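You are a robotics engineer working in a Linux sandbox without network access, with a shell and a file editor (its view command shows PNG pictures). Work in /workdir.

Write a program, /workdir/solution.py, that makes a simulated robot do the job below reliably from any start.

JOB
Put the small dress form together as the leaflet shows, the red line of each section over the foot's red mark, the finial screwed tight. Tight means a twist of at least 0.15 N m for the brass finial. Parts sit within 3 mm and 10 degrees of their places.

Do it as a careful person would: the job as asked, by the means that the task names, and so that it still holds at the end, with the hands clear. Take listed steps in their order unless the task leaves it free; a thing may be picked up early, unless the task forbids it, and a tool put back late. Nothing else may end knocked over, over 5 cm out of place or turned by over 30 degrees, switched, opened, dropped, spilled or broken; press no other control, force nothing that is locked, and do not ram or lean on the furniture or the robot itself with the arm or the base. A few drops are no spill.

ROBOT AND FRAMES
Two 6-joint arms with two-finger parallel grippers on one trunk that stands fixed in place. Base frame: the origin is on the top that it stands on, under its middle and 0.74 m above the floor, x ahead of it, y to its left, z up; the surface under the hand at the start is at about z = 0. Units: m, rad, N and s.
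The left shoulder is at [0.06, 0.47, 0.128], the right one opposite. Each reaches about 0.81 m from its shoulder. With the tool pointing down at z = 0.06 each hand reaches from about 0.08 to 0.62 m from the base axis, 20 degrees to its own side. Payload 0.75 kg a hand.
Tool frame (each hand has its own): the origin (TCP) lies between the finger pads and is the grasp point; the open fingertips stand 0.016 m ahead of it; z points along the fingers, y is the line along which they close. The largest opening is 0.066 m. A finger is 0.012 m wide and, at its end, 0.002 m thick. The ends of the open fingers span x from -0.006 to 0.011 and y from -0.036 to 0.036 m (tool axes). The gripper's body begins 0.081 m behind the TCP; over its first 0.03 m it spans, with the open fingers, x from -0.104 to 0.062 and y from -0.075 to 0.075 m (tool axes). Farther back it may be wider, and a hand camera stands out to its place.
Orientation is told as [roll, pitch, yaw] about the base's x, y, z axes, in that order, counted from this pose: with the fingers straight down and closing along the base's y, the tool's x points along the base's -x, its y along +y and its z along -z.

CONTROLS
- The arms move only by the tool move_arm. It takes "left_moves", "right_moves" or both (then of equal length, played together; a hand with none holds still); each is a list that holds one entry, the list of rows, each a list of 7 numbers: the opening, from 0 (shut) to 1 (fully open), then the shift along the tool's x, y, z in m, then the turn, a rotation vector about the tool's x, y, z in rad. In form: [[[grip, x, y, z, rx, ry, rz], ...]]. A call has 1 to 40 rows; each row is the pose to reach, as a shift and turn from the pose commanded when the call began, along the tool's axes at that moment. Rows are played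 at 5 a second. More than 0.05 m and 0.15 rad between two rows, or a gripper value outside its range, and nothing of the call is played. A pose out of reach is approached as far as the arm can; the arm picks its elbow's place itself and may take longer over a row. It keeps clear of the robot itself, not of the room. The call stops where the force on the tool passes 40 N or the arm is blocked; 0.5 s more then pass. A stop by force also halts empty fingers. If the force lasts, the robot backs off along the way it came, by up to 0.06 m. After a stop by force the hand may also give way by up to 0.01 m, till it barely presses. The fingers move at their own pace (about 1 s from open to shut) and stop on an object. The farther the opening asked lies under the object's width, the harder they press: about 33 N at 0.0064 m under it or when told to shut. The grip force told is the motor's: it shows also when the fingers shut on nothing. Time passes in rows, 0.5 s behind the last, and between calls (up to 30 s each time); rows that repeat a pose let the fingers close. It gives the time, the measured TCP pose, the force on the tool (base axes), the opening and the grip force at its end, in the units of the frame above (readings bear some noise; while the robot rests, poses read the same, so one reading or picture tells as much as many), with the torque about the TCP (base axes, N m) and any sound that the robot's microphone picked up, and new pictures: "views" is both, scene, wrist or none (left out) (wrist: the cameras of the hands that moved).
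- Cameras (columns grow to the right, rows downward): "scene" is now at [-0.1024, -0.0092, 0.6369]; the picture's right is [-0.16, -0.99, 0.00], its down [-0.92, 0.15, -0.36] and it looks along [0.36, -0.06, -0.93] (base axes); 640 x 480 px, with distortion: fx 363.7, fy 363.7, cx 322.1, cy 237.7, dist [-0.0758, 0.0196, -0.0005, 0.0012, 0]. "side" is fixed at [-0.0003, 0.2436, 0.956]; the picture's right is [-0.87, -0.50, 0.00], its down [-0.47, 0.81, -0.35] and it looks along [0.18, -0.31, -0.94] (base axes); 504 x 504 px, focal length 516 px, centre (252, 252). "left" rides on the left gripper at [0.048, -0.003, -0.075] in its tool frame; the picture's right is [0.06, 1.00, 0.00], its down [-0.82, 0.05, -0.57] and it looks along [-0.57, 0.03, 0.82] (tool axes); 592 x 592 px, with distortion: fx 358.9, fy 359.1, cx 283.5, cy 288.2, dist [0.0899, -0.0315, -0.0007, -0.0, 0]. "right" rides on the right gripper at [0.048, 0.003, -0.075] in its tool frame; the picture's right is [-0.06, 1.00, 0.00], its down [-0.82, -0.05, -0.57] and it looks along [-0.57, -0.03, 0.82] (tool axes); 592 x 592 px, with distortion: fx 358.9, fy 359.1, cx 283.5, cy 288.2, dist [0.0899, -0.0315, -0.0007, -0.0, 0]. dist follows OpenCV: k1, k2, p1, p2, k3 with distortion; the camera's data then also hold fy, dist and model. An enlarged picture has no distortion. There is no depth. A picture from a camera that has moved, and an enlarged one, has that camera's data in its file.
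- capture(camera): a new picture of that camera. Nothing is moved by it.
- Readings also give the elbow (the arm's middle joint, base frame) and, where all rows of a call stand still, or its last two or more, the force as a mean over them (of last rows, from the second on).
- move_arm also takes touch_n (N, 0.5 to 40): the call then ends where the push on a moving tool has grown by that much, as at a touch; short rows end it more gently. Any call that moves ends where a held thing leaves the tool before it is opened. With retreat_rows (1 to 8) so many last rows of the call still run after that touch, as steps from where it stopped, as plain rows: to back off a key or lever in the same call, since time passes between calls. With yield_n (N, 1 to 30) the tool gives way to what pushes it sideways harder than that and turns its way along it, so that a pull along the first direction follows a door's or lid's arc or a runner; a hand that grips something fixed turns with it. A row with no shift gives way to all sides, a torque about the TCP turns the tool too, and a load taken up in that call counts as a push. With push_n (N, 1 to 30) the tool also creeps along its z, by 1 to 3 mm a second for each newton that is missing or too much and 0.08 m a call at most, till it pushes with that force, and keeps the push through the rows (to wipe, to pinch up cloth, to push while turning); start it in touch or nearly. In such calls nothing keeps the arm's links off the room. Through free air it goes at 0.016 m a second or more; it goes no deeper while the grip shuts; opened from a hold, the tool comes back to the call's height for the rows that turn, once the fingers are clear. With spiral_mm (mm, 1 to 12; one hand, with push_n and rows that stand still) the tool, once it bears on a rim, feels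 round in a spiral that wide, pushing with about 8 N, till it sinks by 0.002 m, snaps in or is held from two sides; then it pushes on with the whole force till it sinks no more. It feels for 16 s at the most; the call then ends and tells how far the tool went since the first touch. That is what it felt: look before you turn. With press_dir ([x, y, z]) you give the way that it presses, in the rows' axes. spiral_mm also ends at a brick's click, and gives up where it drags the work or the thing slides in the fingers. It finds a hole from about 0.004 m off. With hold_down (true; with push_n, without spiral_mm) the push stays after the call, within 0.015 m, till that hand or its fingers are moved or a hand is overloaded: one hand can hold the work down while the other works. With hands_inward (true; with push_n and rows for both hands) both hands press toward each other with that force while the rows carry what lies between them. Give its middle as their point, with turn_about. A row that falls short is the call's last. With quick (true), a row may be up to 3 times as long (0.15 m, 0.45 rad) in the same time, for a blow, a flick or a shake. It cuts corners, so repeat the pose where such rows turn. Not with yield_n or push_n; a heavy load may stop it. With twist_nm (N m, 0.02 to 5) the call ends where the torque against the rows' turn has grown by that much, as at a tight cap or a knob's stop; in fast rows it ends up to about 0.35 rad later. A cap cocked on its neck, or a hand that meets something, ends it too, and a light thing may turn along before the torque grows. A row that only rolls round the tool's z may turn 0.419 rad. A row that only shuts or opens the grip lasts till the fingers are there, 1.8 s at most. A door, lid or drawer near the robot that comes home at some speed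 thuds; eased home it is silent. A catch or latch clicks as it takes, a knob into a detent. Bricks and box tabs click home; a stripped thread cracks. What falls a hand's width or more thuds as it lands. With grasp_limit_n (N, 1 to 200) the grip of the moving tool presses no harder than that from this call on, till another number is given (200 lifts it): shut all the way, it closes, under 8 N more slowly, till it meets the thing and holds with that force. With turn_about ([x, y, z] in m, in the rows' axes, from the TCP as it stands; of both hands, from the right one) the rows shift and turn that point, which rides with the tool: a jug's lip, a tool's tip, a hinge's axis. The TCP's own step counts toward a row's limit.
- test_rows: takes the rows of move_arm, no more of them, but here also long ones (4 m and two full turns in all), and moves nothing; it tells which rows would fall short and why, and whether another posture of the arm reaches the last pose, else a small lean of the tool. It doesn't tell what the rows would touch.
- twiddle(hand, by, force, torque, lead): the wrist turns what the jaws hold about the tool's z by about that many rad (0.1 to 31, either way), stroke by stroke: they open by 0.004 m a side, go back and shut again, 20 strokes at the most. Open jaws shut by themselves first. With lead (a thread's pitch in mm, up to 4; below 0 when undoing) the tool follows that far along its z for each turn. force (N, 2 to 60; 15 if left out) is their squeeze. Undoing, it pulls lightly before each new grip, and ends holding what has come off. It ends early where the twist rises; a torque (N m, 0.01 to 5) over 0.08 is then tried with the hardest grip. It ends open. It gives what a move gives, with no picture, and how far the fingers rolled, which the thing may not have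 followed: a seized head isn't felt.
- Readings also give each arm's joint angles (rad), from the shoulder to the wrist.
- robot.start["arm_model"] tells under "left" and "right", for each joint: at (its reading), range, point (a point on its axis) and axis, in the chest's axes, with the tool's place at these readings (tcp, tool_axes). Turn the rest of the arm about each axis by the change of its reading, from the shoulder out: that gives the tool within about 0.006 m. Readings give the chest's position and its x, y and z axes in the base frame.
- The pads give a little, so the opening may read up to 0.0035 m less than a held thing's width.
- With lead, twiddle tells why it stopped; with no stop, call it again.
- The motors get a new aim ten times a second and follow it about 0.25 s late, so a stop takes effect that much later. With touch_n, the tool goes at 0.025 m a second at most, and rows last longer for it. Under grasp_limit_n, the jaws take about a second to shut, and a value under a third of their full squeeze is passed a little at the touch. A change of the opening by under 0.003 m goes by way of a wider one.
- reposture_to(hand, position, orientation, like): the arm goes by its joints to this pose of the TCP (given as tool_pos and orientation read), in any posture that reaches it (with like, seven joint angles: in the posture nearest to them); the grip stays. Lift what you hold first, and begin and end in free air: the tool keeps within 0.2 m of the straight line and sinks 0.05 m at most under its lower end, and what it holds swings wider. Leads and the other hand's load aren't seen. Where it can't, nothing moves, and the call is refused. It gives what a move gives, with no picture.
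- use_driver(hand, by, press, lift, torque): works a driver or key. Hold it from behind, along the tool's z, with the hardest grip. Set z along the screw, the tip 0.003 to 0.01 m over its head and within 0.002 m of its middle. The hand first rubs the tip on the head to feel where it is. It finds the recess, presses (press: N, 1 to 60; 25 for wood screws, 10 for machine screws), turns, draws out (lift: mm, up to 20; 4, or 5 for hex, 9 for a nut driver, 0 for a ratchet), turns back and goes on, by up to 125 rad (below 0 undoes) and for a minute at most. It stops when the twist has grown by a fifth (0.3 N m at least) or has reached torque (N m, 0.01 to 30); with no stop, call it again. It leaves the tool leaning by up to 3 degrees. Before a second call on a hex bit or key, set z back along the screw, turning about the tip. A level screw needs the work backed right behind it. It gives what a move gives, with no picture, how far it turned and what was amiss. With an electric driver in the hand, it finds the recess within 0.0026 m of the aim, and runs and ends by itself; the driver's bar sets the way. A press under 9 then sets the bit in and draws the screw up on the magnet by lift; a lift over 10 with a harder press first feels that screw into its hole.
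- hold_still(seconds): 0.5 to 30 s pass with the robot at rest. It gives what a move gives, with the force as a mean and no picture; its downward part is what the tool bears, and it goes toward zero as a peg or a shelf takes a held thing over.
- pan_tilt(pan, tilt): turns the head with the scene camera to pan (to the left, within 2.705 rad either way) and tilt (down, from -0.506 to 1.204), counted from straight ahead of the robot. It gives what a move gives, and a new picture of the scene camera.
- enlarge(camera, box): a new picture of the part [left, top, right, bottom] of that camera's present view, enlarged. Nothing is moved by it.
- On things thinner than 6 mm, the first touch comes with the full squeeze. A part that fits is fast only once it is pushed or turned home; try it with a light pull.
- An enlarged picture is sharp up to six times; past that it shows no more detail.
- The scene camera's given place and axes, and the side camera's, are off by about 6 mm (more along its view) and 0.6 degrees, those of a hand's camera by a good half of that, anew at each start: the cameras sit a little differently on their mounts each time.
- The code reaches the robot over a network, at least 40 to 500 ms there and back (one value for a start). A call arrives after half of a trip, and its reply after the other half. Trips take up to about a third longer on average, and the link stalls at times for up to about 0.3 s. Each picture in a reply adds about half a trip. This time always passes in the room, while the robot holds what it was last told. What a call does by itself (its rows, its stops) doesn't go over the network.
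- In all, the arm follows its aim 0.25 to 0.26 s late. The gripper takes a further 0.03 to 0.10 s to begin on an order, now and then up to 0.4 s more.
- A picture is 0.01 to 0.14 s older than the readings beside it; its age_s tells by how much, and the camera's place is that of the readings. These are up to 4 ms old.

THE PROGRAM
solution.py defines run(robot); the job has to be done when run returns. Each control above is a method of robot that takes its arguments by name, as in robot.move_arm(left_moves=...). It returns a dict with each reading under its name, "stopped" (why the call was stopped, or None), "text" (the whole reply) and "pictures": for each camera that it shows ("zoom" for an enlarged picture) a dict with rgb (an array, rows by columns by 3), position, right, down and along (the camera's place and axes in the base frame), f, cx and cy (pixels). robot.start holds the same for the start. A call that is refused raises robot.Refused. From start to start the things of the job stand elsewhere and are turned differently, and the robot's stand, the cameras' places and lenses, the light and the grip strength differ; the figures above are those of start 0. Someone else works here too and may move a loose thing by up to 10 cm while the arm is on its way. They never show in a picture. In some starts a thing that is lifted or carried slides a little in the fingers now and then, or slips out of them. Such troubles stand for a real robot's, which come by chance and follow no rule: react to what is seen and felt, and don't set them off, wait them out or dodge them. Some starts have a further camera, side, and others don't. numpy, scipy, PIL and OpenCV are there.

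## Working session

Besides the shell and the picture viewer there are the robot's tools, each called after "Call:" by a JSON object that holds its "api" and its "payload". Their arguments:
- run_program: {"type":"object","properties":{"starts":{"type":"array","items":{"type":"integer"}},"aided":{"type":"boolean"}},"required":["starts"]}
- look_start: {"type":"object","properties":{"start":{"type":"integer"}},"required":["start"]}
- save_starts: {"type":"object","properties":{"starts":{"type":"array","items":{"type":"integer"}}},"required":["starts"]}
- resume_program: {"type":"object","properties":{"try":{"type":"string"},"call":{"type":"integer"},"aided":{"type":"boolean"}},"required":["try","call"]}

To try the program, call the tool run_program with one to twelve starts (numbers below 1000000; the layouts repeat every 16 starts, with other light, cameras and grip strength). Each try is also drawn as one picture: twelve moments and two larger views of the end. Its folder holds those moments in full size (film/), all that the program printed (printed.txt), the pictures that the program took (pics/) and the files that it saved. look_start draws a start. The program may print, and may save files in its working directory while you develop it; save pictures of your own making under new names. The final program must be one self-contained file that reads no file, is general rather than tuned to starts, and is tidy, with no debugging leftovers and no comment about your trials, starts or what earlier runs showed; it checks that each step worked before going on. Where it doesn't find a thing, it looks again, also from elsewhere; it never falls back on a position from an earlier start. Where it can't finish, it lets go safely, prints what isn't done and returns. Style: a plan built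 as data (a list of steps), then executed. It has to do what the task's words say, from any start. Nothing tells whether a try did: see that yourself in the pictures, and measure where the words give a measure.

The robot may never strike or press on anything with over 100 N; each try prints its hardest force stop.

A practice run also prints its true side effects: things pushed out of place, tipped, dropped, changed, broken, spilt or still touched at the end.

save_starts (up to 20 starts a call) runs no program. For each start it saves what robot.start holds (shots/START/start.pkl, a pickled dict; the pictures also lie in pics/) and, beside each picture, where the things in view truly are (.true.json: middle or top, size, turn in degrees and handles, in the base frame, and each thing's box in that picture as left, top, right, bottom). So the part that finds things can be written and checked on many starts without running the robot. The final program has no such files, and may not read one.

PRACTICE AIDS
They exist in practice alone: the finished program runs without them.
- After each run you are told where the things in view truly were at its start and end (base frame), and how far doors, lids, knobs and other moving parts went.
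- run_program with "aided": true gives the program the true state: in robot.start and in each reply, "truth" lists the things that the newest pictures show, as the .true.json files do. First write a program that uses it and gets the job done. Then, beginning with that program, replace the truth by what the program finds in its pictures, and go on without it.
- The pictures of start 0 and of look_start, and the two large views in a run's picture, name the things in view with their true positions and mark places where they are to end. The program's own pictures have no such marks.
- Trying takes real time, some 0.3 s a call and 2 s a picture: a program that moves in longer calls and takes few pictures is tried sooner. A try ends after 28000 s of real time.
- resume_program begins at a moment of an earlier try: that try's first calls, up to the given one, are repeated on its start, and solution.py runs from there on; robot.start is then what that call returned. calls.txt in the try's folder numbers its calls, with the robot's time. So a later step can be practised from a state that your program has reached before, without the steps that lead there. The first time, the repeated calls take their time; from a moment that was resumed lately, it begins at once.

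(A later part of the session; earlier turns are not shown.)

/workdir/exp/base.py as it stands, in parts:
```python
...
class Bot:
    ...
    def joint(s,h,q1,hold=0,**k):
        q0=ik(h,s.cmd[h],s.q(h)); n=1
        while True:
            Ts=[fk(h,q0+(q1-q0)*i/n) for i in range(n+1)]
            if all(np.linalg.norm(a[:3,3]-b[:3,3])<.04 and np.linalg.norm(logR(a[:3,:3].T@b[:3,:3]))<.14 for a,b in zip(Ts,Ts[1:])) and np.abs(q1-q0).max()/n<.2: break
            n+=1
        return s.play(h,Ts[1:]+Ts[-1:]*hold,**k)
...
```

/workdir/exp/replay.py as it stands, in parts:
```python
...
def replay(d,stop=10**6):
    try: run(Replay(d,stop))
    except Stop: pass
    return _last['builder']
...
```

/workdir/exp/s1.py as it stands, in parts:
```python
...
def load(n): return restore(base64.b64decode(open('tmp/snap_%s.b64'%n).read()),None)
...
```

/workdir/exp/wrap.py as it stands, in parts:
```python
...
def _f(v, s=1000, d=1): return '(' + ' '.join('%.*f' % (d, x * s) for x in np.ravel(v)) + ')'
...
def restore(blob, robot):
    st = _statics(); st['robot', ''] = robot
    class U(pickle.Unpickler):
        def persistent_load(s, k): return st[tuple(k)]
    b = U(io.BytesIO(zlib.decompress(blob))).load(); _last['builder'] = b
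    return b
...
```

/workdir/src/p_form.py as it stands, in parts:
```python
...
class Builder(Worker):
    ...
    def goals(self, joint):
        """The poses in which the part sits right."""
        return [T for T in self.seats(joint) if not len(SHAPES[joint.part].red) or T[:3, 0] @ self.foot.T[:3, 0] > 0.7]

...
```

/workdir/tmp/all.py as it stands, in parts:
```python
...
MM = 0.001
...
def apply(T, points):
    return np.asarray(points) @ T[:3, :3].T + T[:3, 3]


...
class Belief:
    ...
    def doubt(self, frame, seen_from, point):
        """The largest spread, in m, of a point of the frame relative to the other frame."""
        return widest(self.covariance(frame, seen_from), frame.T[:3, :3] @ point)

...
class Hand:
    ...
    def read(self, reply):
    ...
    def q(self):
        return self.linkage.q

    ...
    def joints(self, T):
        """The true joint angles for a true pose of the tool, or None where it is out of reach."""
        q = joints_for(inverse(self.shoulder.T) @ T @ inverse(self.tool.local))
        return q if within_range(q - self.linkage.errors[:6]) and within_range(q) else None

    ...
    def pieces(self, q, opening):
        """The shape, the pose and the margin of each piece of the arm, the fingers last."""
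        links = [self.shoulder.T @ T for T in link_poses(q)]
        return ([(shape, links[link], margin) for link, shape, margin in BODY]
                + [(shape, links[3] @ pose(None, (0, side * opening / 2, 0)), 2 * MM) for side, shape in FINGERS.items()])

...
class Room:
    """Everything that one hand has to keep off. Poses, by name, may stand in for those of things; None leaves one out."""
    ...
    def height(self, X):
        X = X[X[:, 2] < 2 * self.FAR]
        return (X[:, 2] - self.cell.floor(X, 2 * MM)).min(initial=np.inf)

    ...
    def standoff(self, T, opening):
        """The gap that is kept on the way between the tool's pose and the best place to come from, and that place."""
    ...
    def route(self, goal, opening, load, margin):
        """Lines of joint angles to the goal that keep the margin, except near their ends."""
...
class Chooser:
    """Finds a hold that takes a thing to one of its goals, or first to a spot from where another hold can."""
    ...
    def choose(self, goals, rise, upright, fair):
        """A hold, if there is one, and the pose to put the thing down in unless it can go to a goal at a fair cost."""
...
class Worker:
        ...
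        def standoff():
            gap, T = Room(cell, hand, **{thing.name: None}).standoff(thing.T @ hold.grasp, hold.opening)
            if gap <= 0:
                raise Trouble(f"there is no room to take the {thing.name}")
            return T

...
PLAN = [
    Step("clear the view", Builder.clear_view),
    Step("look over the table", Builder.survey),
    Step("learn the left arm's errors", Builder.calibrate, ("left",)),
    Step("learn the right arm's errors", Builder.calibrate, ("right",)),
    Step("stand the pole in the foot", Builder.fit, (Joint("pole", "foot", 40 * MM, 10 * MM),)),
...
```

View /workdir/runs/016_start34/film.png

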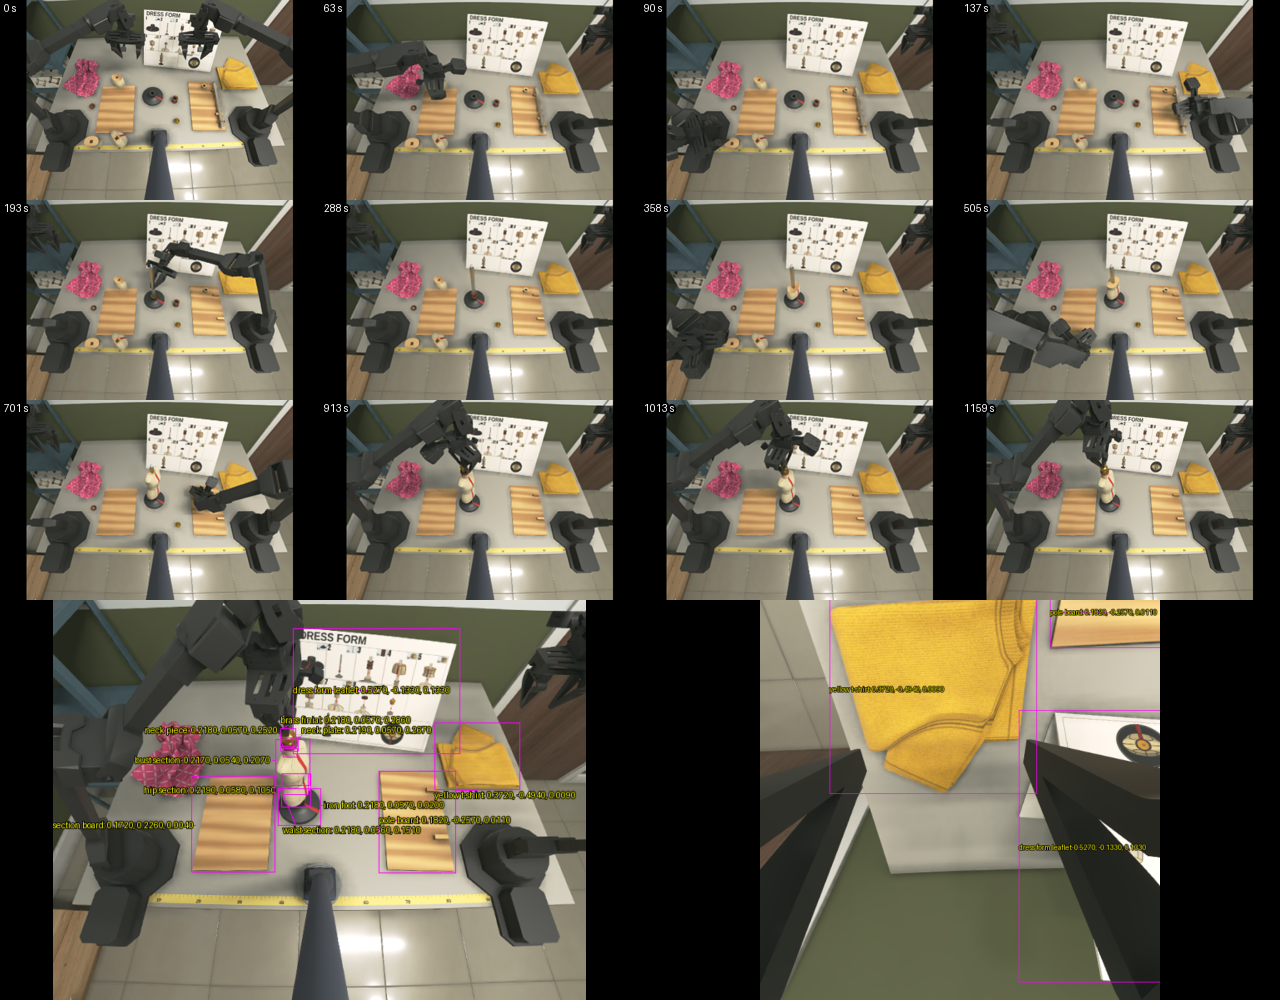

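```bash
cd /workdir && python - <<'E'
import pickle
L=pickle.load(open('runs/016_start34/log.pkl','rb'))
import numpy as np
for i,(n,k,r) in enumerate(L['replies'],1):
    if 372<=i<=418 and n!='capture':
        print(i,n,r['clock'],r['left_grip_width'],r['left_finger_force'],r['left_ft_force'],r['left_torque'],r['left_joint angles'][-1],r['left_tool_pos'])
print(L['replies'][414][2]['text'])
print(L['replies'][414][2].keys())
for t in L['replies'][417][2].get('truth',[]): print(t)
E
```

```text
372 move_arm 991.5 0.0395 0.0 [0.5, -0.1, 0.0] [0.01, -0.04, 0.02] 2.738 [0.2163, 0.0569, 0.2932]
373 move_arm 993.1 0.0257 24.3 [-0.7, 0.1, 0.7] [-0.08, -0.05, -0.04] 2.738 [0.2163, 0.0569, 0.2933]
374 move_arm 996.2 0.0257 24.0 [-0.8, 1.8, -0.9] [-0.11, -0.03, -0.03] 0.454 [0.2166, 0.0572, 0.2931]
375 move_arm 998.0 0.0257 24.1 [1.7, -3.8, 10.7] [0.05, 0.03, 0.17] 0.122 [0.2169, 0.0569, 0.2922]
376 hold_still 999.4 0.0255 24.4 [0.8, -4.4, 11.0] [0.09, 0.01, 0.09] 0.113 [0.2168, 0.0571, 0.2922]
377 hold_still 1000.7 0.0255 24.1 [2.0, -4.2, 9.5] [0.08, 0.03, 0.08] 0.112 [0.2167, 0.0572, 0.2922]
378 hold_still 1002.0 0.0255 24.1 [1.3, -4.5, 8.8] [0.14, 0.06, 0.09] 0.112 [0.2167, 0.0573, 0.2922]
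380 move_arm 1004.9 0.0255 23.8 [0.3, -2.2, 5.2] [-0.01, -0.01, 0.22] -0.22 [0.2166, 0.0574, 0.2921]
381 hold_still 1006.1 0.0255 23.9 [1.4, -3.3, 7.3] [0.04, 0.0, 0.12] -0.227 [0.2165, 0.0574, 0.2921]
382 hold_still 1007.5 0.0255 24.4 [1.2, -2.9, 6.6] [0.09, 0.0, 0.08] -0.229 [0.2164, 0.0574, 0.2921]
383 hold_still 1008.8 0.0255 24.6 [0.9, -3.7, 6.4] [0.05, 0.04, 0.08] -0.229 [0.2163, 0.0575, 0.292]
385 move_arm 1011.6 0.0255 23.8 [0.6, -0.2, 3.6] [-0.05, -0.02, 0.22] -0.555 [0.2162, 0.0575, 0.2919]
386 hold_still 1013.0 0.0255 24.4 [-0.2, -1.4, 3.2] [-0.01, -0.04, 0.15] -0.56 [0.2162, 0.0576, 0.2919]
387 hold_still 1014.3 0.0255 24.3 [0.4, -0.7, 4.0] [-0.02, -0.07, 0.07] -0.564 [0.2162, 0.0576, 0.2919]
388 hold_still 1015.6 0.0255 24.2 [1.2, -1.9, 3.6] [-0.04, 0.01, 0.14] -0.564 [0.2162, 0.0576, 0.2919]
390 move_arm 1018.3 0.0257 24.6 [0.0, 2.6, -0.4] [-0.05, 0.04, 0.27] -0.855 [0.2163, 0.058, 0.2919]
391 hold_still 1019.6 0.0257 23.7 [0.3, 1.1, 1.7] [0.04, 0.03, 0.22] -0.859 [0.2163, 0.0579, 0.2919]
392 hold_still 1020.9 0.0257 24.3 [0.5, 0.4, 1.7] [0.07, 0.05, 0.15] -0.862 [0.2163, 0.0579, 0.2919]
393 hold_still 1022.3 0.0257 24.3 [0.0, 0.0, 1.7] [0.04, 0.07, 0.14] -0.864 [0.2163, 0.0579, 0.2919]
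395 move_arm 1024.4 0.0257 23.5 [-0.7, 1.8, 0.6] [-0.13, -0.01, 0.3] -1.0 [0.2166, 0.0577, 0.2918]
396 hold_still 1025.7 0.0257 23.8 [-0.9, 2.0, 0.0] [-0.16, -0.04, 0.22] -1.009 [0.2166, 0.0577, 0.2918]
397 hold_still 1027.1 0.0257 23.8 [-0.4, 1.5, 1.2] [-0.08, -0.06, 0.19] -1.011 [0.2166, 0.0577, 0.2918]
398 hold_still 1028.4 0.0257 23.9 [-1.0, 1.7, -0.4] [-0.09, -0.04, 0.12] -1.012 [0.2166, 0.0577, 0.2918]
400 move_arm 1030.6 0.0257 23.7 [-0.8, 2.6, 0.0] [-0.08, 0.01, 0.26] -1.133 [0.2168, 0.0578, 0.2918]
401 hold_still 1031.9 0.0257 23.7 [-1.1, 2.9, -0.2] [-0.12, -0.02, 0.19] -1.14 [0.2168, 0.0578, 0.2918]
402 hold_still 1033.2 0.0257 24.2 [-1.7, 3.0, 1.2] [-0.09, -0.02, 0.15] -1.141 [0.2168, 0.0578, 0.2918]
403 hold_still 1034.6 0.0257 24.3 [-0.8, 1.1, 0.8] [-0.07, -0.04, 0.11] -1.143 [0.2168, 0.0578, 0.2918]
405 move_arm 1037.1 0.0255 24.4 [1.7, -0.6, 5.2] [-0.06, -0.05, 0.09] -1.356 [0.2183, 0.0577, 0.2918]
406 hold_still 1038.5 0.0255 24.0 [0.4, 0.9, 2.1] [-0.05, -0.08, 0.1] -1.36 [0.2181, 0.0577, 0.2918]
407 hold_still 1039.8 0.0255 24.4 [0.5, 0.6, 2.9] [-0.08, -0.07, 0.1] -1.36 [0.2181, 0.0577, 0.2918]
408 hold_still 1041.1 0.0255 23.7 [0.8, 0.1, 2.0] [-0.08, -0.04, 0.09] -1.36 [0.218, 0.0578, 0.2918]
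410 move_arm 1044.0 0.0224 23.9 [2.7, -3.6, 8.4] [-0.04, 0.03, 0.02] -1.702 [0.2178, 0.0572, 0.2919]
411 hold_still 1045.3 0.0224 24.1 [1.2, -2.8, 7.0] [-0.06, 0.04, 0.05] -1.705 [0.2177, 0.0574, 0.2921]
412 hold_still 1046.6 0.0224 23.4 [0.6, -2.5, 4.7] [-0.01, 0.01, -0.02] -1.705 [0.2176, 0.0574, 0.2921]
413 hold_still 1048.0 0.0221 24.2 [0.4, -1.6, 4.7] [0.01, 0.04, 0.04] -1.705 [0.2176, 0.0575, 0.2921]
415 move_arm 1050.9 0.0 18.7 [1.3, 0.9, -1.3] [-0.09, 0.02, -0.02] -2.012 [0.2186, 0.0581, 0.2921]
416 move_arm 1053.6 0.066 0.1 [-1.4, 3.8, -2.8] [-0.11, -0.04, -0.01] -2.009 [0.2195, 0.0595, 0.2925]
417 move_arm 1056.4 0.066 0.1 [-2.5, 4.5, -4.0] [-0.09, -0.02, -0.02] -2.009 [0.2189, 0.0612, 0.334]Traceback (most recent call last):
  File "<stdin>", line 6, in <module>
KeyError: 'clock'
```

```bash
cd /workdir && python - <<'E'
import pickle, numpy as np
for s in (32,33,34,35,40,41,44):
    L=pickle.load(open('runs/016_start%d/log.pkl'%s,'rb'))
    n0=[int(l.split()[0]) for l in L['lines'] if ' TIGHTEN' in l][0]
    side=[l.split()[2] for l in L['lines'] if ' TIGHTEN' in l][0]
    n1=[int(l.split()[0]) for l in L['lines'] if ' LET_GO' in l and int(l.split()[0])>n0][0]
    print('start',s,side,'grip',L['replies'][n0-1][2][side+'_finger_force'])
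    row=[]
    for i,(n,k,r) in enumerate(L['replies'],1):
        if n0-4<=i<=n1+4:
            if n in('move_arm','hold_still'):
                row.append('%.2f'%r[side+'_torque'][2]); q=r[side+'_joint angles'][-1]; w=r[side+'_grip_width']; fz=r[side+'_ft_force'][2]
            else:
                T={t['name']:t for t in r.get('truth',[])}
                print('  ',i,'q %.2f'%q,'w %.1f'%(w*1000),'fz',fz,' '.join(row),{k.split()[0][:4]+k.split()[1][:2]:T[k].get('turn') for k in T if k in('brass finial','iron foot','square pole','bust section','hip section','waist section','neck plate')}); row=[]
print(T['brass finial'])
E
```

```text
start 32 right grip 33.1
   403 q -2.73 w 39.8 fz 1.5 -0.02 0.01 {'ironfo': None, 'squapo': None, 'hipse': None, 'waisse': None, 'bustse': None, 'neckpl': None, 'brasfi': None}
   410 q 2.48 w 24.3 fz 1.5 -0.01 -0.01 0.13 0.14 0.05 0.05 {'ironfo': None, 'squapo': None, 'hipse': None, 'waisse': None, 'bustse': None, 'neckpl': None, 'brasfi': None}
   413 q -2.74 w 40.3 fz -0.8 -0.05 0.03 {'ironfo': None, 'squapo': None, 'hipse': None, 'waisse': None, 'bustse': None, 'neckpl': None, 'brasfi': None}
   422 q -2.41 w 25.7 fz 6.6 -0.04 -0.01 0.00 0.02 0.21 0.13 0.12 0.13 {'ironfo': None, 'squapo': None, 'hipse': None, 'waisse': None, 'bustse': None, 'neckpl': None, 'brasfi': None}
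   427 q -2.13 w 25.7 fz 7.0 0.28 0.18 0.14 0.11 {'ironfo': None, 'squapo': None, 'hipse': None, 'waisse': None, 'bustse': None, 'neckpl': None, 'brasfi': None}
   432 q -1.90 w 25.7 fz 6.3 0.28 0.19 0.17 0.16 {'ironfo': None, 'squapo': None, 'hipse': None, 'waisse': None, 'bustse': None, 'neckpl': None, 'brasfi': None}
   437 q -1.75 w 25.3 fz 3.8 0.22 0.12 0.13 0.12 {'ironfo': None, 'squapo': None, 'hipse': None, 'waisse': None, 'bustse': None, 'neckpl': None, 'brasfi': None}
   442 q -1.46 w 24.5 fz 3.9 0.27 0.18 0.17 0.13 {'ironfo': None, 'squapo': None, 'hipse': None, 'waisse': None, 'bustse': None, 'neckpl': None, 'brasfi': None}
   447 q -1.28 w 23.1 fz 9.5 0.12 0.11 0.13 0.09 {'ironfo': None, 'squapo': None, 'hipse': None, 'waisse': None, 'bustse': None, 'neckpl': None, 'brasfi': None}
   452 q -0.95 w 22.4 fz 2.1 0.37 0.26 0.22 0.21 {'ironfo': None, 'squapo': None, 'hipse': None, 'waisse': None, 'bustse': None, 'neckpl': None, 'brasfi': None}
   455 q -1.03 w 66.0 fz 1.7 -0.06 0.01 {'ironfo': None, 'squapo': None, 'hipse': None, 'waisse': None, 'bustse': None, 'neckpl': None, 'brasfi': None}
start 33 right grip 33.3
   320 q -2.74 w 40.6 fz 1.2 0.02 0.03 {'ironfo': None, 'squapo': None, 'hipse': None, 'waisse': None, 'bustse': None, 'neckpl': None, 'brasfi': None}
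   327 q 1.74 w 25.7 fz 9.6 0.01 0.01 0.19 0.10 0.08 0.06 {'ironfo': None, 'squapo': None, 'hipse': None, 'waisse': None, 'bustse': None, 'neckpl': None, 'brasfi': None}
   332 q 2.08 w 25.7 fz 7.0 0.24 0.15 0.12 0.12 {'ironfo': None, 'squapo': None, 'hipse': None, 'waisse': None, 'bustse': None, 'neckpl': None, 'brasfi': None}
   337 q 2.35 w 25.7 fz 5.0 0.24 0.18 0.17 0.12 {'ironfo': None, 'squapo': None, 'hipse': None, 'waisse': None, 'bustse': None, 'neckpl': None, 'brasfi': None}
   342 q 2.53 w 25.7 fz 0.8 0.25 0.20 0.15 0.15 {'ironfo': None, 'squapo': None, 'hipse': None, 'waisse': None, 'bustse': None, 'neckpl': None, 'brasfi': None}
   347 q 2.69 w 25.7 fz 3.2 0.28 0.23 0.14 0.16 {'ironfo': None, 'squapo': None, 'hipse': None, 'waisse': None, 'bustse': None, 'neckpl': None, 'brasfi': None}
   350 q -2.74 w 39.8 fz 0.4 -0.04 0.02 {'ironfo': None, 'squapo': None, 'hipse': None, 'waisse': None, 'bustse': None, 'neckpl': None, 'brasfi': None}
   358 q -2.60 w 25.5 fz 8.4 -0.02 0.00 0.00 0.30 0.23 0.21 0.13 {'ironfo': None, 'squapo': None, 'hipse': None, 'waisse': None, 'bustse': None, 'neckpl': None, 'brasfi': None}
   363 q -2.47 w 25.5 fz 5.0 0.28 0.21 0.14 0.10 {'ironfo': None, 'squapo': None, 'hipse': None, 'waisse': None, 'bustse': None, 'neckpl': None, 'brasfi': None}
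   368 q -2.26 w 25.5 fz -0.5 0.37 0.28 0.24 0.14 {'ironfo': None, 'squapo': None, 'hipse': None, 'waisse': None, 'bustse': None, 'neckpl': None, 'brasfi': None}
   373 q -2.13 w 25.5 fz 6.9 0.36 0.27 0.22 0.26 {'ironfo': None, 'squapo': None, 'hipse': None, 'waisse': None, 'bustse': None, 'neckpl': None, 'brasfi': None}
   376 q -2.21 w 65.5 fz -3.0 0.01 0.01 {'ironfo': None, 'squapo': None, 'hipse': None, 'waisse': None, 'bustse': None, 'neckpl': None, 'brasfi': None}
start 34 left grip 24.0
   371 q 2.74 w 39.5 fz 1.0 -0.02 {'ironfo': None, 'squapo': None, 'hipse': None, 'waisse': None, 'bustse': None, 'neckpl': None, 'brasfi': None}
   379 q 0.11 w 25.5 fz 8.8 0.02 -0.04 -0.03 0.17 0.09 0.08 0.09 {'ironfo': None, 'squapo': None, 'hipse': None, 'waisse': None, 'bustse': None, 'neckpl': None, 'brasfi': None}
   384 q -0.23 w 25.5 fz 6.4 0.22 0.12 0.08 0.08 {'ironfo': None, 'squapo': None, 'hipse': None, 'waisse': None, 'bustse': None, 'neckpl': None, 'brasfi': None}
   389 q -0.56 w 25.5 fz 3.6 0.22 0.15 0.07 0.14 {'ironfo': None, 'squapo': None, 'hipse': None, 'waisse': None, 'bustse': None, 'neckpl': None, 'brasfi': None}
   394 q -0.86 w 25.7 fz 1.7 0.27 0.22 0.15 0.14 {'ironfo': None, 'squapo': None, 'hipse': None, 'waisse': None, 'bustse': None, 'neckpl': None, 'brasfi': None}
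   399 q -1.01 w 25.7 fz -0.4 0.30 0.22 0.19 0.12 {'ironfo': None, 'squapo': None, 'hipse': None, 'waisse': None, 'bustse': None, 'neckpl': None, 'brasfi': None}
   404 q -1.14 w 25.7 fz 0.8 0.26 0.19 0.15 0.11 {'ironfo': None, 'squapo': None, 'hipse': None, 'waisse': None, 'bustse': None, 'neckpl': None, 'brasfi': None}
   409 q -1.36 w 25.5 fz 2.0 0.09 0.10 0.10 0.09 {'ironfo': None, 'squapo': None, 'hipse': None, 'waisse': None, 'bustse': None, 'neckpl': None, 'brasfi': None}
   414 q -1.71 w 22.1 fz 4.7 0.02 0.05 -0.02 0.04 {'ironfo': None, 'squapo': None, 'hipse': None, 'waisse': None, 'bustse': None, 'neckpl': None, 'brasfi': None}
   418 q -2.01 w 66.0 fz -4.0 -0.02 -0.01 -0.02 {'ironfo': None, 'squapo': None, 'hipse': None, 'waisse': None, 'bustse': None, 'neckpl': None, 'brasfi': None}
   419 q -2.01 w 66.0 fz -4.0  {'ironfo': None, 'squapo': None, 'hipse': None, 'waisse': None, 'bustse': None, 'neckpl': None, 'brasfi': None}
start 35 left grip 32.7
   372 q 2.73 w 39.6 fz -1.7 0.01 0.02 {'ironfo': None, 'squapo': None, 'hipse': None, 'waisse': None, 'bustse': None, 'neckpl': None, 'brasfi': None}
   379 q 0.04 w 25.7 fz 10.0 0.02 -0.05 0.20 0.07 0.06 0.05 {'ironfo': None, 'squapo': None, 'hipse': None, 'waisse': None, 'bustse': None, 'neckpl': None, 'brasfi': None}
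   384 q -0.30 w 25.7 fz 0.3 0.18 0.13 0.16 0.12 {'ironfo': None, 'squapo': None, 'hipse': None, 'waisse': None, 'bustse': None, 'neckpl': None, 'brasfi': None}
   389 q -0.54 w 25.7 fz 0.1 0.23 0.17 0.16 0.11 {'ironfo': None, 'squapo': None, 'hipse': None, 'waisse': None, 'bustse': None, 'neckpl': None, 'brasfi': None}
   394 q -0.75 w 25.7 fz 3.2 0.26 0.18 0.14 0.14 {'ironfo': None, 'squapo': None, 'hipse': None, 'waisse': None, 'bustse': None, 'neckpl': None, 'brasfi': None}
   399 q -0.94 w 25.7 fz 1.5 0.28 0.23 0.14 0.12 {'ironfo': None, 'squapo': None, 'hipse': None, 'waisse': None, 'bustse': None, 'neckpl': None, 'brasfi': None}
   404 q -1.11 w 25.7 fz 2.3 0.32 0.25 0.20 0.18 {'ironfo': None, 'squapo': None, 'hipse': None, 'waisse': None, 'bustse': None, 'neckpl': None, 'brasfi': None}
   409 q -1.24 w 25.9 fz 4.8 0.33 0.21 0.16 0.14 {'ironfo': None, 'squapo': None, 'hipse': None, 'waisse': None, 'bustse': None, 'neckpl': None, 'brasfi': None}
   414 q -1.38 w 25.9 fz 2.9 0.22 0.19 0.15 0.12 {'ironfo': None, 'squapo': None, 'hipse': None, 'waisse': None, 'bustse': None, 'neckpl': None, 'brasfi': None}
   419 q -1.58 w 25.4 fz 0.3 0.17 0.13 0.14 0.08 {'ironfo': None, 'squapo': None, 'hipse': None, 'waisse': None, 'bustse': None, 'neckpl': None, 'brasfi': None}
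   424 q -1.88 w 25.7 fz 0.4 0.35 0.29 0.22 0.19 {'ironfo': None, 'squapo': None, 'hipse': None, 'waisse': None, 'bustse': None, 'neckpl': None, 'brasfi': None}
   427 q -1.88 w 65.5 fz 1.2 0.04 0.00 {'ironfo': None, 'squapo': None, 'hipse': None, 'waisse': None, 'bustse': None, 'neckpl': None, 'brasfi': None}
start 40 right grip 33.0
   355 q -2.74 w 40.6 fz 2.7 0.01 0.02 {'ironfo': None, 'squapo': None, 'hipse': None, 'waisse': None, 'bustse': None, 'neckpl': None, 'brasfi': None}
   362 q 1.35 w 25.7 fz 1.4 0.00 0.01 0.21 0.12 0.10 0.05 {'ironfo': None, 'squapo': None, 'hipse': None, 'waisse': None, 'bustse': None, 'neckpl': None, 'brasfi': None}
   367 q 1.68 w 25.7 fz 0.6 0.21 0.13 0.10 0.12 {'ironfo': None, 'squapo': None, 'hipse': None, 'waisse': None, 'bustse': None, 'neckpl': None, 'brasfi': None}
   372 q 2.00 w 25.4 fz 1.9 0.21 0.16 0.10 0.17 {'ironfo': None, 'squapo': None, 'hipse': None, 'waisse': None, 'bustse': None, 'neckpl': None, 'brasfi': None}
   377 q 2.22 w 25.4 fz 0.9 0.30 0.20 0.17 0.14 {'ironfo': None, 'squapo': None, 'hipse': None, 'waisse': None, 'bustse': None, 'neckpl': None, 'brasfi': None}
   382 q 2.37 w 25.4 fz 9.9 0.28 0.22 0.19 0.16 {'ironfo': None, 'squapo': None, 'hipse': None, 'waisse': None, 'bustse': None, 'neckpl': None, 'brasfi': None}
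   387 q 2.49 w 25.4 fz 2.6 0.25 0.21 0.17 0.15 {'ironfo': None, 'squapo': None, 'hipse': None, 'waisse': None, 'bustse': None, 'neckpl': None, 'brasfi': None}
   392 q 2.62 w 25.4 fz 0.0 0.30 0.24 0.19 0.18 {'ironfo': None, 'squapo': None, 'hipse': None, 'waisse': None, 'bustse': None, 'neckpl': None, 'brasfi': None}
   395 q -2.74 w 40.6 fz 2.6 0.02 0.01 {'ironfo': None, 'squapo': None, 'hipse': None, 'waisse': None, 'bustse': None, 'neckpl': None, 'brasfi': None}
   403 q -2.62 w 25.7 fz 9.3 0.03 0.05 0.00 0.28 0.21 0.19 0.16 {'ironfo': None, 'squapo': None, 'hipse': None, 'waisse': None, 'bustse': None, 'neckpl': None, 'brasfi': None}
   408 q -2.50 w 25.7 fz 4.0 0.34 0.22 0.15 0.15 {'ironfo': None, 'squapo': None, 'hipse': None, 'waisse': None, 'bustse': None, 'neckpl': None, 'brasfi': None}
   413 q -2.36 w 25.7 fz 6.6 0.28 0.22 0.21 0.18 {'ironfo': None, 'squapo': None, 'hipse': None, 'waisse': None, 'bustse': None, 'neckpl': None, 'brasfi': None}
   418 q -2.24 w 25.7 fz 6.7 0.33 0.26 0.23 0.17 {'ironfo': None, 'squapo': None, 'hipse': None, 'waisse': None, 'bustse': None, 'neckpl': None, 'brasfi': None}
   423 q -2.11 w 25.7 fz -0.2 0.32 0.24 0.21 0.19 {'ironfo': None, 'squapo': None, 'hipse': None, 'waisse': None, 'bustse': None, 'neckpl': None, 'brasfi': None}
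   426 q -2.20 w 65.5 fz -3.7 0.02 0.00 {'ironfo': None, 'squapo': None, 'hipse': None, 'waisse': None, 'bustse': None, 'neckpl': None, 'brasfi': None}
start 41 left grip 33.1
   443 q 2.74 w 40.7 fz 0.5 -0.01 0.02 {'ironfo': None, 'squapo': None, 'hipse': None, 'waisse': None, 'bustse': None, 'neckpl': None, 'brasfi': None}
   450 q 0.41 w 25.5 fz 9.4 0.03 -0.03 0.20 0.12 0.10 0.11 {'ironfo': None, 'squapo': None, 'hipse': None, 'waisse': None, 'bustse': None, 'neckpl': None, 'brasfi': None}
   455 q 0.09 w 25.5 fz 8.9 0.21 0.14 0.09 0.10 {'ironfo': None, 'squapo': None, 'hipse': None, 'waisse': None, 'bustse': None, 'neckpl': None, 'brasfi': None}
   460 q -0.23 w 25.5 fz 4.0 0.23 0.14 0.11 0.13 {'ironfo': None, 'squapo': None, 'hipse': None, 'waisse': None, 'bustse': None, 'neckpl': None, 'brasfi': None}
   465 q -0.51 w 25.5 fz 4.1 0.33 0.22 0.16 0.17 {'ironfo': None, 'squapo': None, 'hipse': None, 'waisse': None, 'bustse': None, 'neckpl': None, 'brasfi': None}
   470 q -0.64 w 25.5 fz 4.9 0.33 0.24 0.20 0.17 {'ironfo': None, 'squapo': None, 'hipse': None, 'waisse': None, 'bustse': None, 'neckpl': None, 'brasfi': None}
   475 q -0.77 w 25.5 fz 8.9 0.32 0.24 0.18 0.15 {'ironfo': None, 'squapo': None, 'hipse': None, 'waisse': None, 'bustse': None, 'neckpl': None, 'brasfi': None}
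   480 q -0.90 w 25.5 fz 9.6 0.35 0.34 0.18 0.21 {'ironfo': None, 'squapo': None, 'hipse': None, 'waisse': None, 'bustse': None, 'neckpl': None, 'brasfi': None}
   483 q -0.99 w 65.5 fz -3.0 -0.03 -0.01 {'ironfo': None, 'squapo': None, 'hipse': None, 'waisse': None, 'bustse': None, 'neckpl': None, 'brasfi': None}
start 44 right grip 24.5
   413 q -2.74 w 40.7 fz -0.6 0.03 -0.01 {'ironfo': None, 'squapo': None, 'hipse': None, 'waisse': None, 'bustse': None, 'neckpl': None, 'brasfi': None}
   420 q -1.05 w 25.9 fz 5.2 -0.02 -0.01 0.19 0.11 0.09 0.09 {'ironfo': None, 'squapo': None, 'hipse': None, 'waisse': None, 'bustse': None, 'neckpl': None, 'brasfi': None}
   425 q -0.72 w 25.6 fz 8.5 0.17 0.11 0.13 0.07 {'ironfo': None, 'squapo': None, 'hipse': None, 'waisse': None, 'bustse': None, 'neckpl': None, 'brasfi': None}
   430 q -0.38 w 25.6 fz 6.4 0.20 0.15 0.15 0.11 {'ironfo': None, 'squapo': None, 'hipse': None, 'waisse': None, 'bustse': None, 'neckpl': None, 'brasfi': None}
   435 q -0.14 w 25.6 fz 5.2 0.26 0.18 0.15 0.11 {'ironfo': None, 'squapo': None, 'hipse': None, 'waisse': None, 'bustse': None, 'neckpl': None, 'brasfi': None}
   440 q 0.08 w 25.6 fz 9.0 0.26 0.18 0.14 0.12 {'ironfo': None, 'squapo': None, 'hipse': None, 'waisse': None, 'bustse': None, 'neckpl': None, 'brasfi': None}
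   445 q 0.29 w 25.6 fz 0.2 0.29 0.23 0.15 0.15 {'ironfo': None, 'squapo': None, 'hipse': None, 'waisse': None, 'bustse': None, 'neckpl': None, 'brasfi': None}
   450 q 0.43 w 25.6 fz 0.8 0.28 0.25 0.19 0.19 {'ironfo': None, 'squapo': None, 'hipse': None, 'waisse': None, 'bustse': None, 'neckpl': None, 'brasfi': None}
   455 q 0.56 w 25.6 fz 0.3 0.25 0.18 0.18 0.16 {'ironfo': None, 'squapo': None, 'hipse': None, 'waisse': None, 'bustse': None, 'neckpl': None, 'brasfi': None}
   460 q 0.69 w 25.7 fz 0.6 0.30 0.26 0.20 0.16 {'ironfo': None, 'squapo': None, 'hipse': None, 'waisse': None, 'bustse': None, 'neckpl': None, 'brasfi': None}
   465 q 0.83 w 25.7 fz 0.4 0.28 0.20 0.20 0.16 {'ironfo': None, 'squapo': None, 'hipse': None, 'waisse': None, 'bustse': None, 'neckpl': None, 'brasfi': None}
   470 q 0.96 w 25.9 fz 1.4 0.31 0.24 0.17 0.16 {'ironfo': None, 'squapo': None, 'hipse': None, 'waisse': None, 'bustse': None, 'neckpl': None, 'brasfi': None}
   473 q 1.07 w 65.9 fz 1.6 -0.02 -0.02 {'ironfo': None, 'squapo': None, 'hipse': None, 'waisse': None, 'bustse': None, 'neckpl': None, 'brasfi': None}
{'name': 'brass finial', 'centre': [0.229, -0.054, 0.286], 'size': [0.027, 0.027, 0.03], 'yaw': 102.0, 'tilt': 0, 'foot_top_z': [0.271, 0.301]}
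```

```bash
cd /workdir && python - <<'E'
import pickle, numpy as np
for s in (32,33,34,35,40,41,44):
    L=pickle.load(open('runs/016_start%d/log.pkl'%s,'rb'))
    n0=[int(l.split()[0]) for l in L['lines'] if ' TIGHTEN' in l][0]
    side=[l.split()[2] for l in L['lines'] if ' TIGHTEN' in l][0]
    n1=[int(l.split()[0]) for l in L['lines'] if ' LET_GO' in l and int(l.split()[0])>n0][0]
    print('start',s,side,'grip',L['replies'][n0-1][2][side+'_finger_force'], 'foot pole hip waist bust finial')
    row=[]
    for i,(n,k,r) in enumerate(L['replies'],1):
        if n0-14<=i<=n1+6:
            if n in('move_arm','hold_still'):
                row.append(r[side+'_torque'][2]); q=r[side+'_joint angles'][-1]*57.3*(1 if side=='right' else -1)
            elif n in ('capture','enlarge'):
                T={t['name']:t for t in r.get('truth',[])}
                print('  ',i,'q %4.0f'%q,'%.2f %.2f'%(row[-4],np.mean(row[-3:])) if len(row)>3 else '         ',*['%5s'%(int(T[k]['yaw']) if k in T else '-') for k in ('iron foot','square pole','hip section','waist section','bust section','brass finial')]); row=[]
E
```

```text
start 32 right grip 33.1 foot pole hip waist bust finial
   393 q -157             -94   -99   -99   -98   -99   148
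   398 q -157 -0.02 0.00   -94   -99   -99   -98   -99  -168
   403 q -157 0.04 0.00   -94   -99   -99   -98   -99  -122
   410 q  142 0.13 0.08   -94  -100  -100   -99  -100   -61
   413 q -157             -94   -99  -100   -99  -100   -61
   422 q -138 0.21 0.13   -94  -100  -101  -100  -101   -80
   427 q -122 0.28 0.14   -94  -100  -101  -100  -101   -96
   432 q -109 0.28 0.17   -95  -101  -102  -101  -102  -105
   437 q -101 0.22 0.12   -95  -100  -101  -101  -102  -106
   442 q  -84 0.27 0.16   -98  -102  -103  -103  -104  -109
   447 q  -73 0.12 0.11   -99  -102  -103  -103  -104  -111
   452 q  -54 0.37 0.23  -101  -105  -106  -105  -106  -125
   455 q  -59            -101  -103  -104  -103  -104  -123
   458 q    3            -101  -103  -104  -103  -104  -123
start 33 right grip 33.3 foot pole hip waist bust finial
   309 q -157             -91   -96   -96   -96   -96   103
   314 q -157 0.00 0.01   -91   -94   -94   -94   -94   151
   320 q -157 0.01 0.02   -91   -96   -96   -97   -96  -162
   327 q  100 0.19 0.08   -91   -96   -97   -97   -97   -59
   332 q  119 0.24 0.13   -91   -96   -97   -98   -97   -78
   337 q  134 0.24 0.16   -91   -96   -97   -98   -98   -94
   342 q  145 0.25 0.17   -91   -97   -98   -98   -98  -104
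   347 q  154 0.28 0.18   -91   -97   -98   -98   -98  -113
   350 q -157             -91   -96   -97   -98   -98  -112
   358 q -149 0.30 0.19   -91   -97   -98   -99   -99  -120
   363 q -141 0.28 0.15   -91   -97   -99   -99   -99  -128
   368 q -129 0.37 0.22   -91   -97   -99  -100  -100  -139
   373 q -122 0.36 0.25   -92   -99  -101  -101  -101  -147
   376 q -127             -92   -98  -100  -100  -100  -146
   379 q   -1             -92   -98  -100  -100  -100  -146
start 34 left grip 24.0 foot pole hip waist bust finial
   361 q -157             -24  -118   -30   -30   -29   144
   366 q -157 0.02 0.00   -24  -119   -31   -30   -30  -170
   371 q -157 0.00 0.02   -24  -119   -31   -30   -30  -125
   379 q   -6 0.17 0.09   -24  -119   -31   -31   -30    97
   384 q   13 0.22 0.09   -24  -119   -32   -31   -31    79
   389 q   32 0.22 0.12   -24  -119   -32   -31   -31    61
   394 q   50 0.27 0.17   -24  -119   -32   -32   -31    45
   399 q   58 0.30 0.18   -24  -120   -32   -32   -32    38
   404 q   65 0.26 0.15   -24  -120   -33   -32   -32    32
   409 q   78 0.09 0.10   -24  -119   -32   -31   -31    33
   414 q   98 0.02 0.02   -24  -113   -26   -25   -25    39
   418 q  115             -24  -115   -28   -27   -27    37
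   419 q  115             -24  -115   -28   -27   -27    37
start 35 left grip 32.7 foot pole hip waist bust finial
   366 q -157 0.04 -0.01   102  -172    97    97    98    21
   372 q -157 0.01 0.02   102  -173    97    97    97    67
   379 q   -2 0.20 0.06   102  -174    96    96    96   -88
   384 q   17 0.18 0.14   102  -174    95    95    96  -108
   389 q   31 0.23 0.15   102  -174    95    95    95  -121
   394 q   43 0.26 0.15   102  -174    95    95    95  -133
   399 q   54 0.28 0.16   102  -174    95    95    95  -144
   404 q   64 0.32 0.21   102  -174    94    94    94  -153
   409 q   71 0.33 0.17   102  -174    94    94    94  -158
   414 q   79 0.22 0.15   102  -174    94    94    94  -159
   419 q   90 0.17 0.12   102  -174    94    94    94  -159
   424 q  108 0.35 0.23   100  -176    92    92    92  -170
   427 q  108             100  -175    92    92    93  -169
   430 q   -1             100  -175    92    92    93  -169
start 40 right grip 33.0 foot pole hip waist bust finial
   344 q -157             -90   175   -95   -97   -95   116
   349 q -157 -0.02 0.01   -90   175   -95   -97   -95   162
   355 q -157 0.00 0.02   -90   175   -95   -97   -95  -152
   362 q   77 0.21 0.09   -90   175   -96   -97   -96   -26
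   367 q   96 0.21 0.12   -90   174   -96   -98   -96   -45
   372 q  114 0.21 0.14   -90   174   -97   -98   -96   -58
   377 q  127 0.30 0.17   -90   174   -97   -98   -97   -71
   382 q  136 0.28 0.19   -90   174   -97   -99   -97   -78
   387 q  143 0.25 0.18   -90   174   -97   -99   -97   -85
   392 q  150 0.30 0.20   -91   174   -98  -100   -98   -92
   395 q -157             -91   174   -97   -99   -97   -91
   403 q -150 0.28 0.19   -91   173   -98  -100   -98   -94
   408 q -143 0.34 0.17   -91   173   -98  -100   -98   -97
   413 q -135 0.28 0.20   -91   173   -99  -100   -98  -101
   418 q -128 0.33 0.22   -92   172   -99  -101   -99  -104
   423 q -121 0.32 0.21   -92   172  -100  -101  -100  -106
   426 q -126             -92   173   -99  -101   -99  -105
   429 q   -3             -92   173   -99  -101   -99  -105
start 41 left grip 33.1 foot pole hip waist bust finial
   433 q -157             -88    87   -93   -93   -92   161
   438 q -157 0.02 0.03   -88    87   -93   -93   -92  -154
   443 q -157 -0.02 0.01   -88    87   -93   -94   -93  -109
   450 q  -24 0.20 0.11   -88    86   -94   -95   -94   117
   455 q   -5 0.21 0.11   -88    86   -94   -95   -94    98
   460 q   13 0.23 0.13   -88    86   -94   -95   -94    80
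   465 q   29 0.33 0.18   -88    86   -95   -96   -95    64
   470 q   37 0.33 0.20   -89    85   -96   -96   -95    57
   475 q   44 0.32 0.19   -89    86   -96   -97   -96    50
   480 q   51 0.35 0.24   -89    85   -96   -97   -96    43
   483 q   57             -89    86   -95   -96   -95    44
   486 q   -2             -89    86   -95   -96   -95    44
start 44 right grip 24.5 foot pole hip waist bust finial
   402 q -157              25  -160    20    19    21  -161
   407 q -157 -0.01 0.01    25  -160    20    19    21  -116
   413 q -157 -0.01 0.04    25  -160    19    19    21   -70
   420 q  -60 0.19 0.10    25  -160    19    18    20  -167
   425 q  -41 0.17 0.10    25  -160    19    18    20  -176
   430 q  -22 0.20 0.14    25  -160    18    18    20   166
   435 q   -8 0.26 0.15    24  -161    17    16    18   153
   440 q    5 0.26 0.15    24  -162    17    16    18   141
   445 q   17 0.29 0.18    21  -164    14    13    15   129
   450 q   24 0.28 0.21    21  -165    13    13    15   122
   455 q   32 0.25 0.17    20  -166    12    12    14   115
   460 q   40 0.30 0.21    18  -168    10     9    11   108
   465 q   47 0.28 0.19    15  -171     7     6     8   103
   470 q   55 0.31 0.19    13  -173     5     4     6   101
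   473 q   61              13  -171     6     6     8   102
   476 q   -2              13  -171     6     6     8   102
```

```bash
cd /workdir && cat > exp/r1.py <<'E'
exec(open('exp/replay.py').read())
import time
def snap(run,step):
    L=pickle.load(open('runs/%s/log.pkl'%run,'rb')); return restore(L['snaps'][step][1],None)
def explain(room,q,opening,load=None):
    hand=room.hand; out=[]
    for name,(shape,T,m) in zip('upper fore wrist body f1 f2'.split(),hand.pieces(q,opening)):
        X=apply(T,shape.cloud); d,i=room.tree.query(X); k=d.argmin()
        out.append('%s %.0f@%s h%.0f'%(name,(d[k]-m)*1000,_f(room.tree.data[i[k]],d=0),min(99,(room.height(X)-m)*1000)))
    return ' | '.join(out)
if __name__=='__main__':
  for run,step in (('016_start44',10),('016_start44',8),('016_start35',8),('016_start33',12),('016_start40',8),('016_start42',6)):
    b=snap(run,step); joint=PLAN[step].arguments[0]; thing=b.things[joint.part]
    hold,spot=Chooser(b.cell,thing).choose(b.goals(joint),joint.rise,joint.part=='finial',3.5)
    hand=hold.hand
    gap,T=Room(b.cell,hand,**{thing.name:None}).standoff(thing.T@hold.grasp,hold.opening)
    room=Room(b.cell,hand); goal=hand.joints(T)
    print(run,joint.part,_f(thing.middle,d=0),hand.side,'tool',_f(T[:3,3],d=0),_f(T[:3,2],1,2),'gap %.1f'%(gap*1000),'goal',goal.round(2),'start',hand.q.round(2))
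    print('   ',explain(room,goal,hold.opening))
    margin=16*MM+min(b.belief.doubt(hand.tool,b.cell.foot,np.zeros(3)),20*MM)
    t=time.time()
    try: r=room.route(goal,hold.opening,None,margin); print('    ok',len(r),'%.1fs'%(time.time()-t),margin)
    except Trouble as e: print('    FAIL %.1fs'%(time.time()-t),margin)
    print('    line gaps',[round(room.gap(q,hold.opening)*1000) for q in np.linspace(goal,hand.q,30)])
E
export LC_ALL=C OMP_NUM_THREADS=1; python exp/r1.py
```

```text
016_start44 plate (98 12 4) right tool (112 15 73) (-0.24 -0.06 -0.97) gap 14.6 goal [ 1.38  0.59  1.24  0.23  1.42 -2.05] start [-0.01 -0.3   1.72  0.01  1.73 -0.  ]
    upper 27@(66 -416 152) h99 | fore 26@(203 -51 235) h99 | wrist 35@(207 -35 219) h99 | body 25@(206 -48 162) h99 | f1 47@(103 26 9) h53 | f2 34@(207 -38 142) h53
    FAIL 5.4s 0.02673066414511048
    line gaps [25, 10, -7, -9, -9, -9, -9, -6, -6, -4, 1, 22, 38, 38, 38, 38, 38, 38, 38, 38, 38, 38, 38, 38, 38, 38, 38, 38, 38, 38]
016_start44 bust (135 280 42) left tool (138 276 90) (-0.06 0.03 -1.00) gap 35.3 goal [-1.15 -0.35  2.41 -0.04  1.13  0.27] start [-0.   -0.29  1.7   0.    1.73 -0.01]
    upper 35@(62 524 153) h99 | fore 165@(82 420 151) h99 | wrist 129@(143 268 80) h99 | body 84@(110 371 90) h99 | f1 17@(123 268 67) h66 | f2 10@(158 279 69) h70
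    ok 2 0.2s 0.01980577184028819
    line gaps [10, 12, 9, 12, 18, 25, 33, 36, 36, 36, 37, 37, 37, 37, 37, 37, 37, 37, 37, 37, 38, 38, 38, 38, 38, 38, 38, 38, 38, 38]
016_start35 bust (220 198 44) right tool (243 158 66) (-0.41 0.72 -0.56) gap 18.9 goal [ 1.07  0.87  1.04  1.08  0.94 -1.57] start [ 0.01 -0.29  1.71 -0.01  1.72  0.01]
    upper 21@(86 -422 150) h99 | fore 81@(177 -8 172) h99 | wrist 88@(436 78 77) h99 | body 42@(171 36 105) h52 | f1 15@(249 183 52) h40 | f2 10@(214 164 59) h48
    FAIL 5.2s 0.0327155133543496
    line gaps [10, 16, 22, 23, 24, 25, 26, 27, 28, 30, 31, 33, 35, 37, 38, 38, 38, 38, 38, 38, 38, 38, 38, 38, 38, 38, 38, 38, 38, 38]
016_start33 finial (70 -75 15) right tool (70 -75 75) (0.00 0.00 -1.00) gap 8.9 goal [1.55 0.23 1.8  0.   1.11 2.38] start [ 0.01 -0.29  1.71 -0.    1.72  0.  ]
    upper 43@(37 -428 153) h99 | fore 57@(162 -71 219) h99 | wrist 45@(155 -68 200) h99 | body 18@(164 -106 205) h99 | f1 34@(67 -77 29) h57 | f2 33@(163 -66 157) h57
    FAIL 5.6s 0.02041848512484343
    line gaps [18, 1, -5, -9, -9, -10, -9, -7, -5, -5, 4, 24, 38, 38, 38, 38, 38, 38, 38, 38, 38, 38, 38, 38, 38, 38, 38, 38, 38, 38]
016_start40 bust (205 212 43) left tool (245 217 74) (-0.70 -0.08 -0.71) gap 32.7 goal [-0.64  0.34  1.86 -0.51  1.57  2.56] start [ 0.   -0.3   1.71 -0.    1.73 -0.  ]
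    upper 38@(102 447 153) h99 | fore 109@(469 113 174) h99 | wrist 87@(473 113 181) h99 | body 70@(312 308 40) h99 | f1 16@(229 232 54) h47 | f2 10@(234 193 59) h47
    ok 1 0.2s 0.021880613750079277
    line gaps [10, 10, 13, 21, 30, 38, 38, 38, 38, 38, 38, 38, 38, 38, 38, 38, 38, 38, 38, 38, 38, 38, 38, 38, 38, 38, 38, 38, 38, 38]
016_start42 hip (167 179 33) left tool (182 176 86) (-0.25 0.06 -0.97) gap 38.0 goal [-1.05  0.11  1.95 -0.19  1.27 -0.73] start [-0.01 -0.27  1.68  0.    1.72 -0.01]
    upper 47@(114 471 153) h99 | fore 153@(261 -34 269) h99 | wrist 136@(261 -34 269) h99 | body 97@(202 178 58) h99 | f1 13@(170 153 58) h59 | f2 15@(186 197 57) h59
    ok 1 0.1s 0.019633421178106618
    line gaps [13, 18, 24, 33, 38, 38, 38, 38, 38, 38, 38, 38, 38, 38, 38, 38, 38, 38, 38, 38, 38, 38, 38, 38, 38, 38, 38, 38, 38, 38]
```

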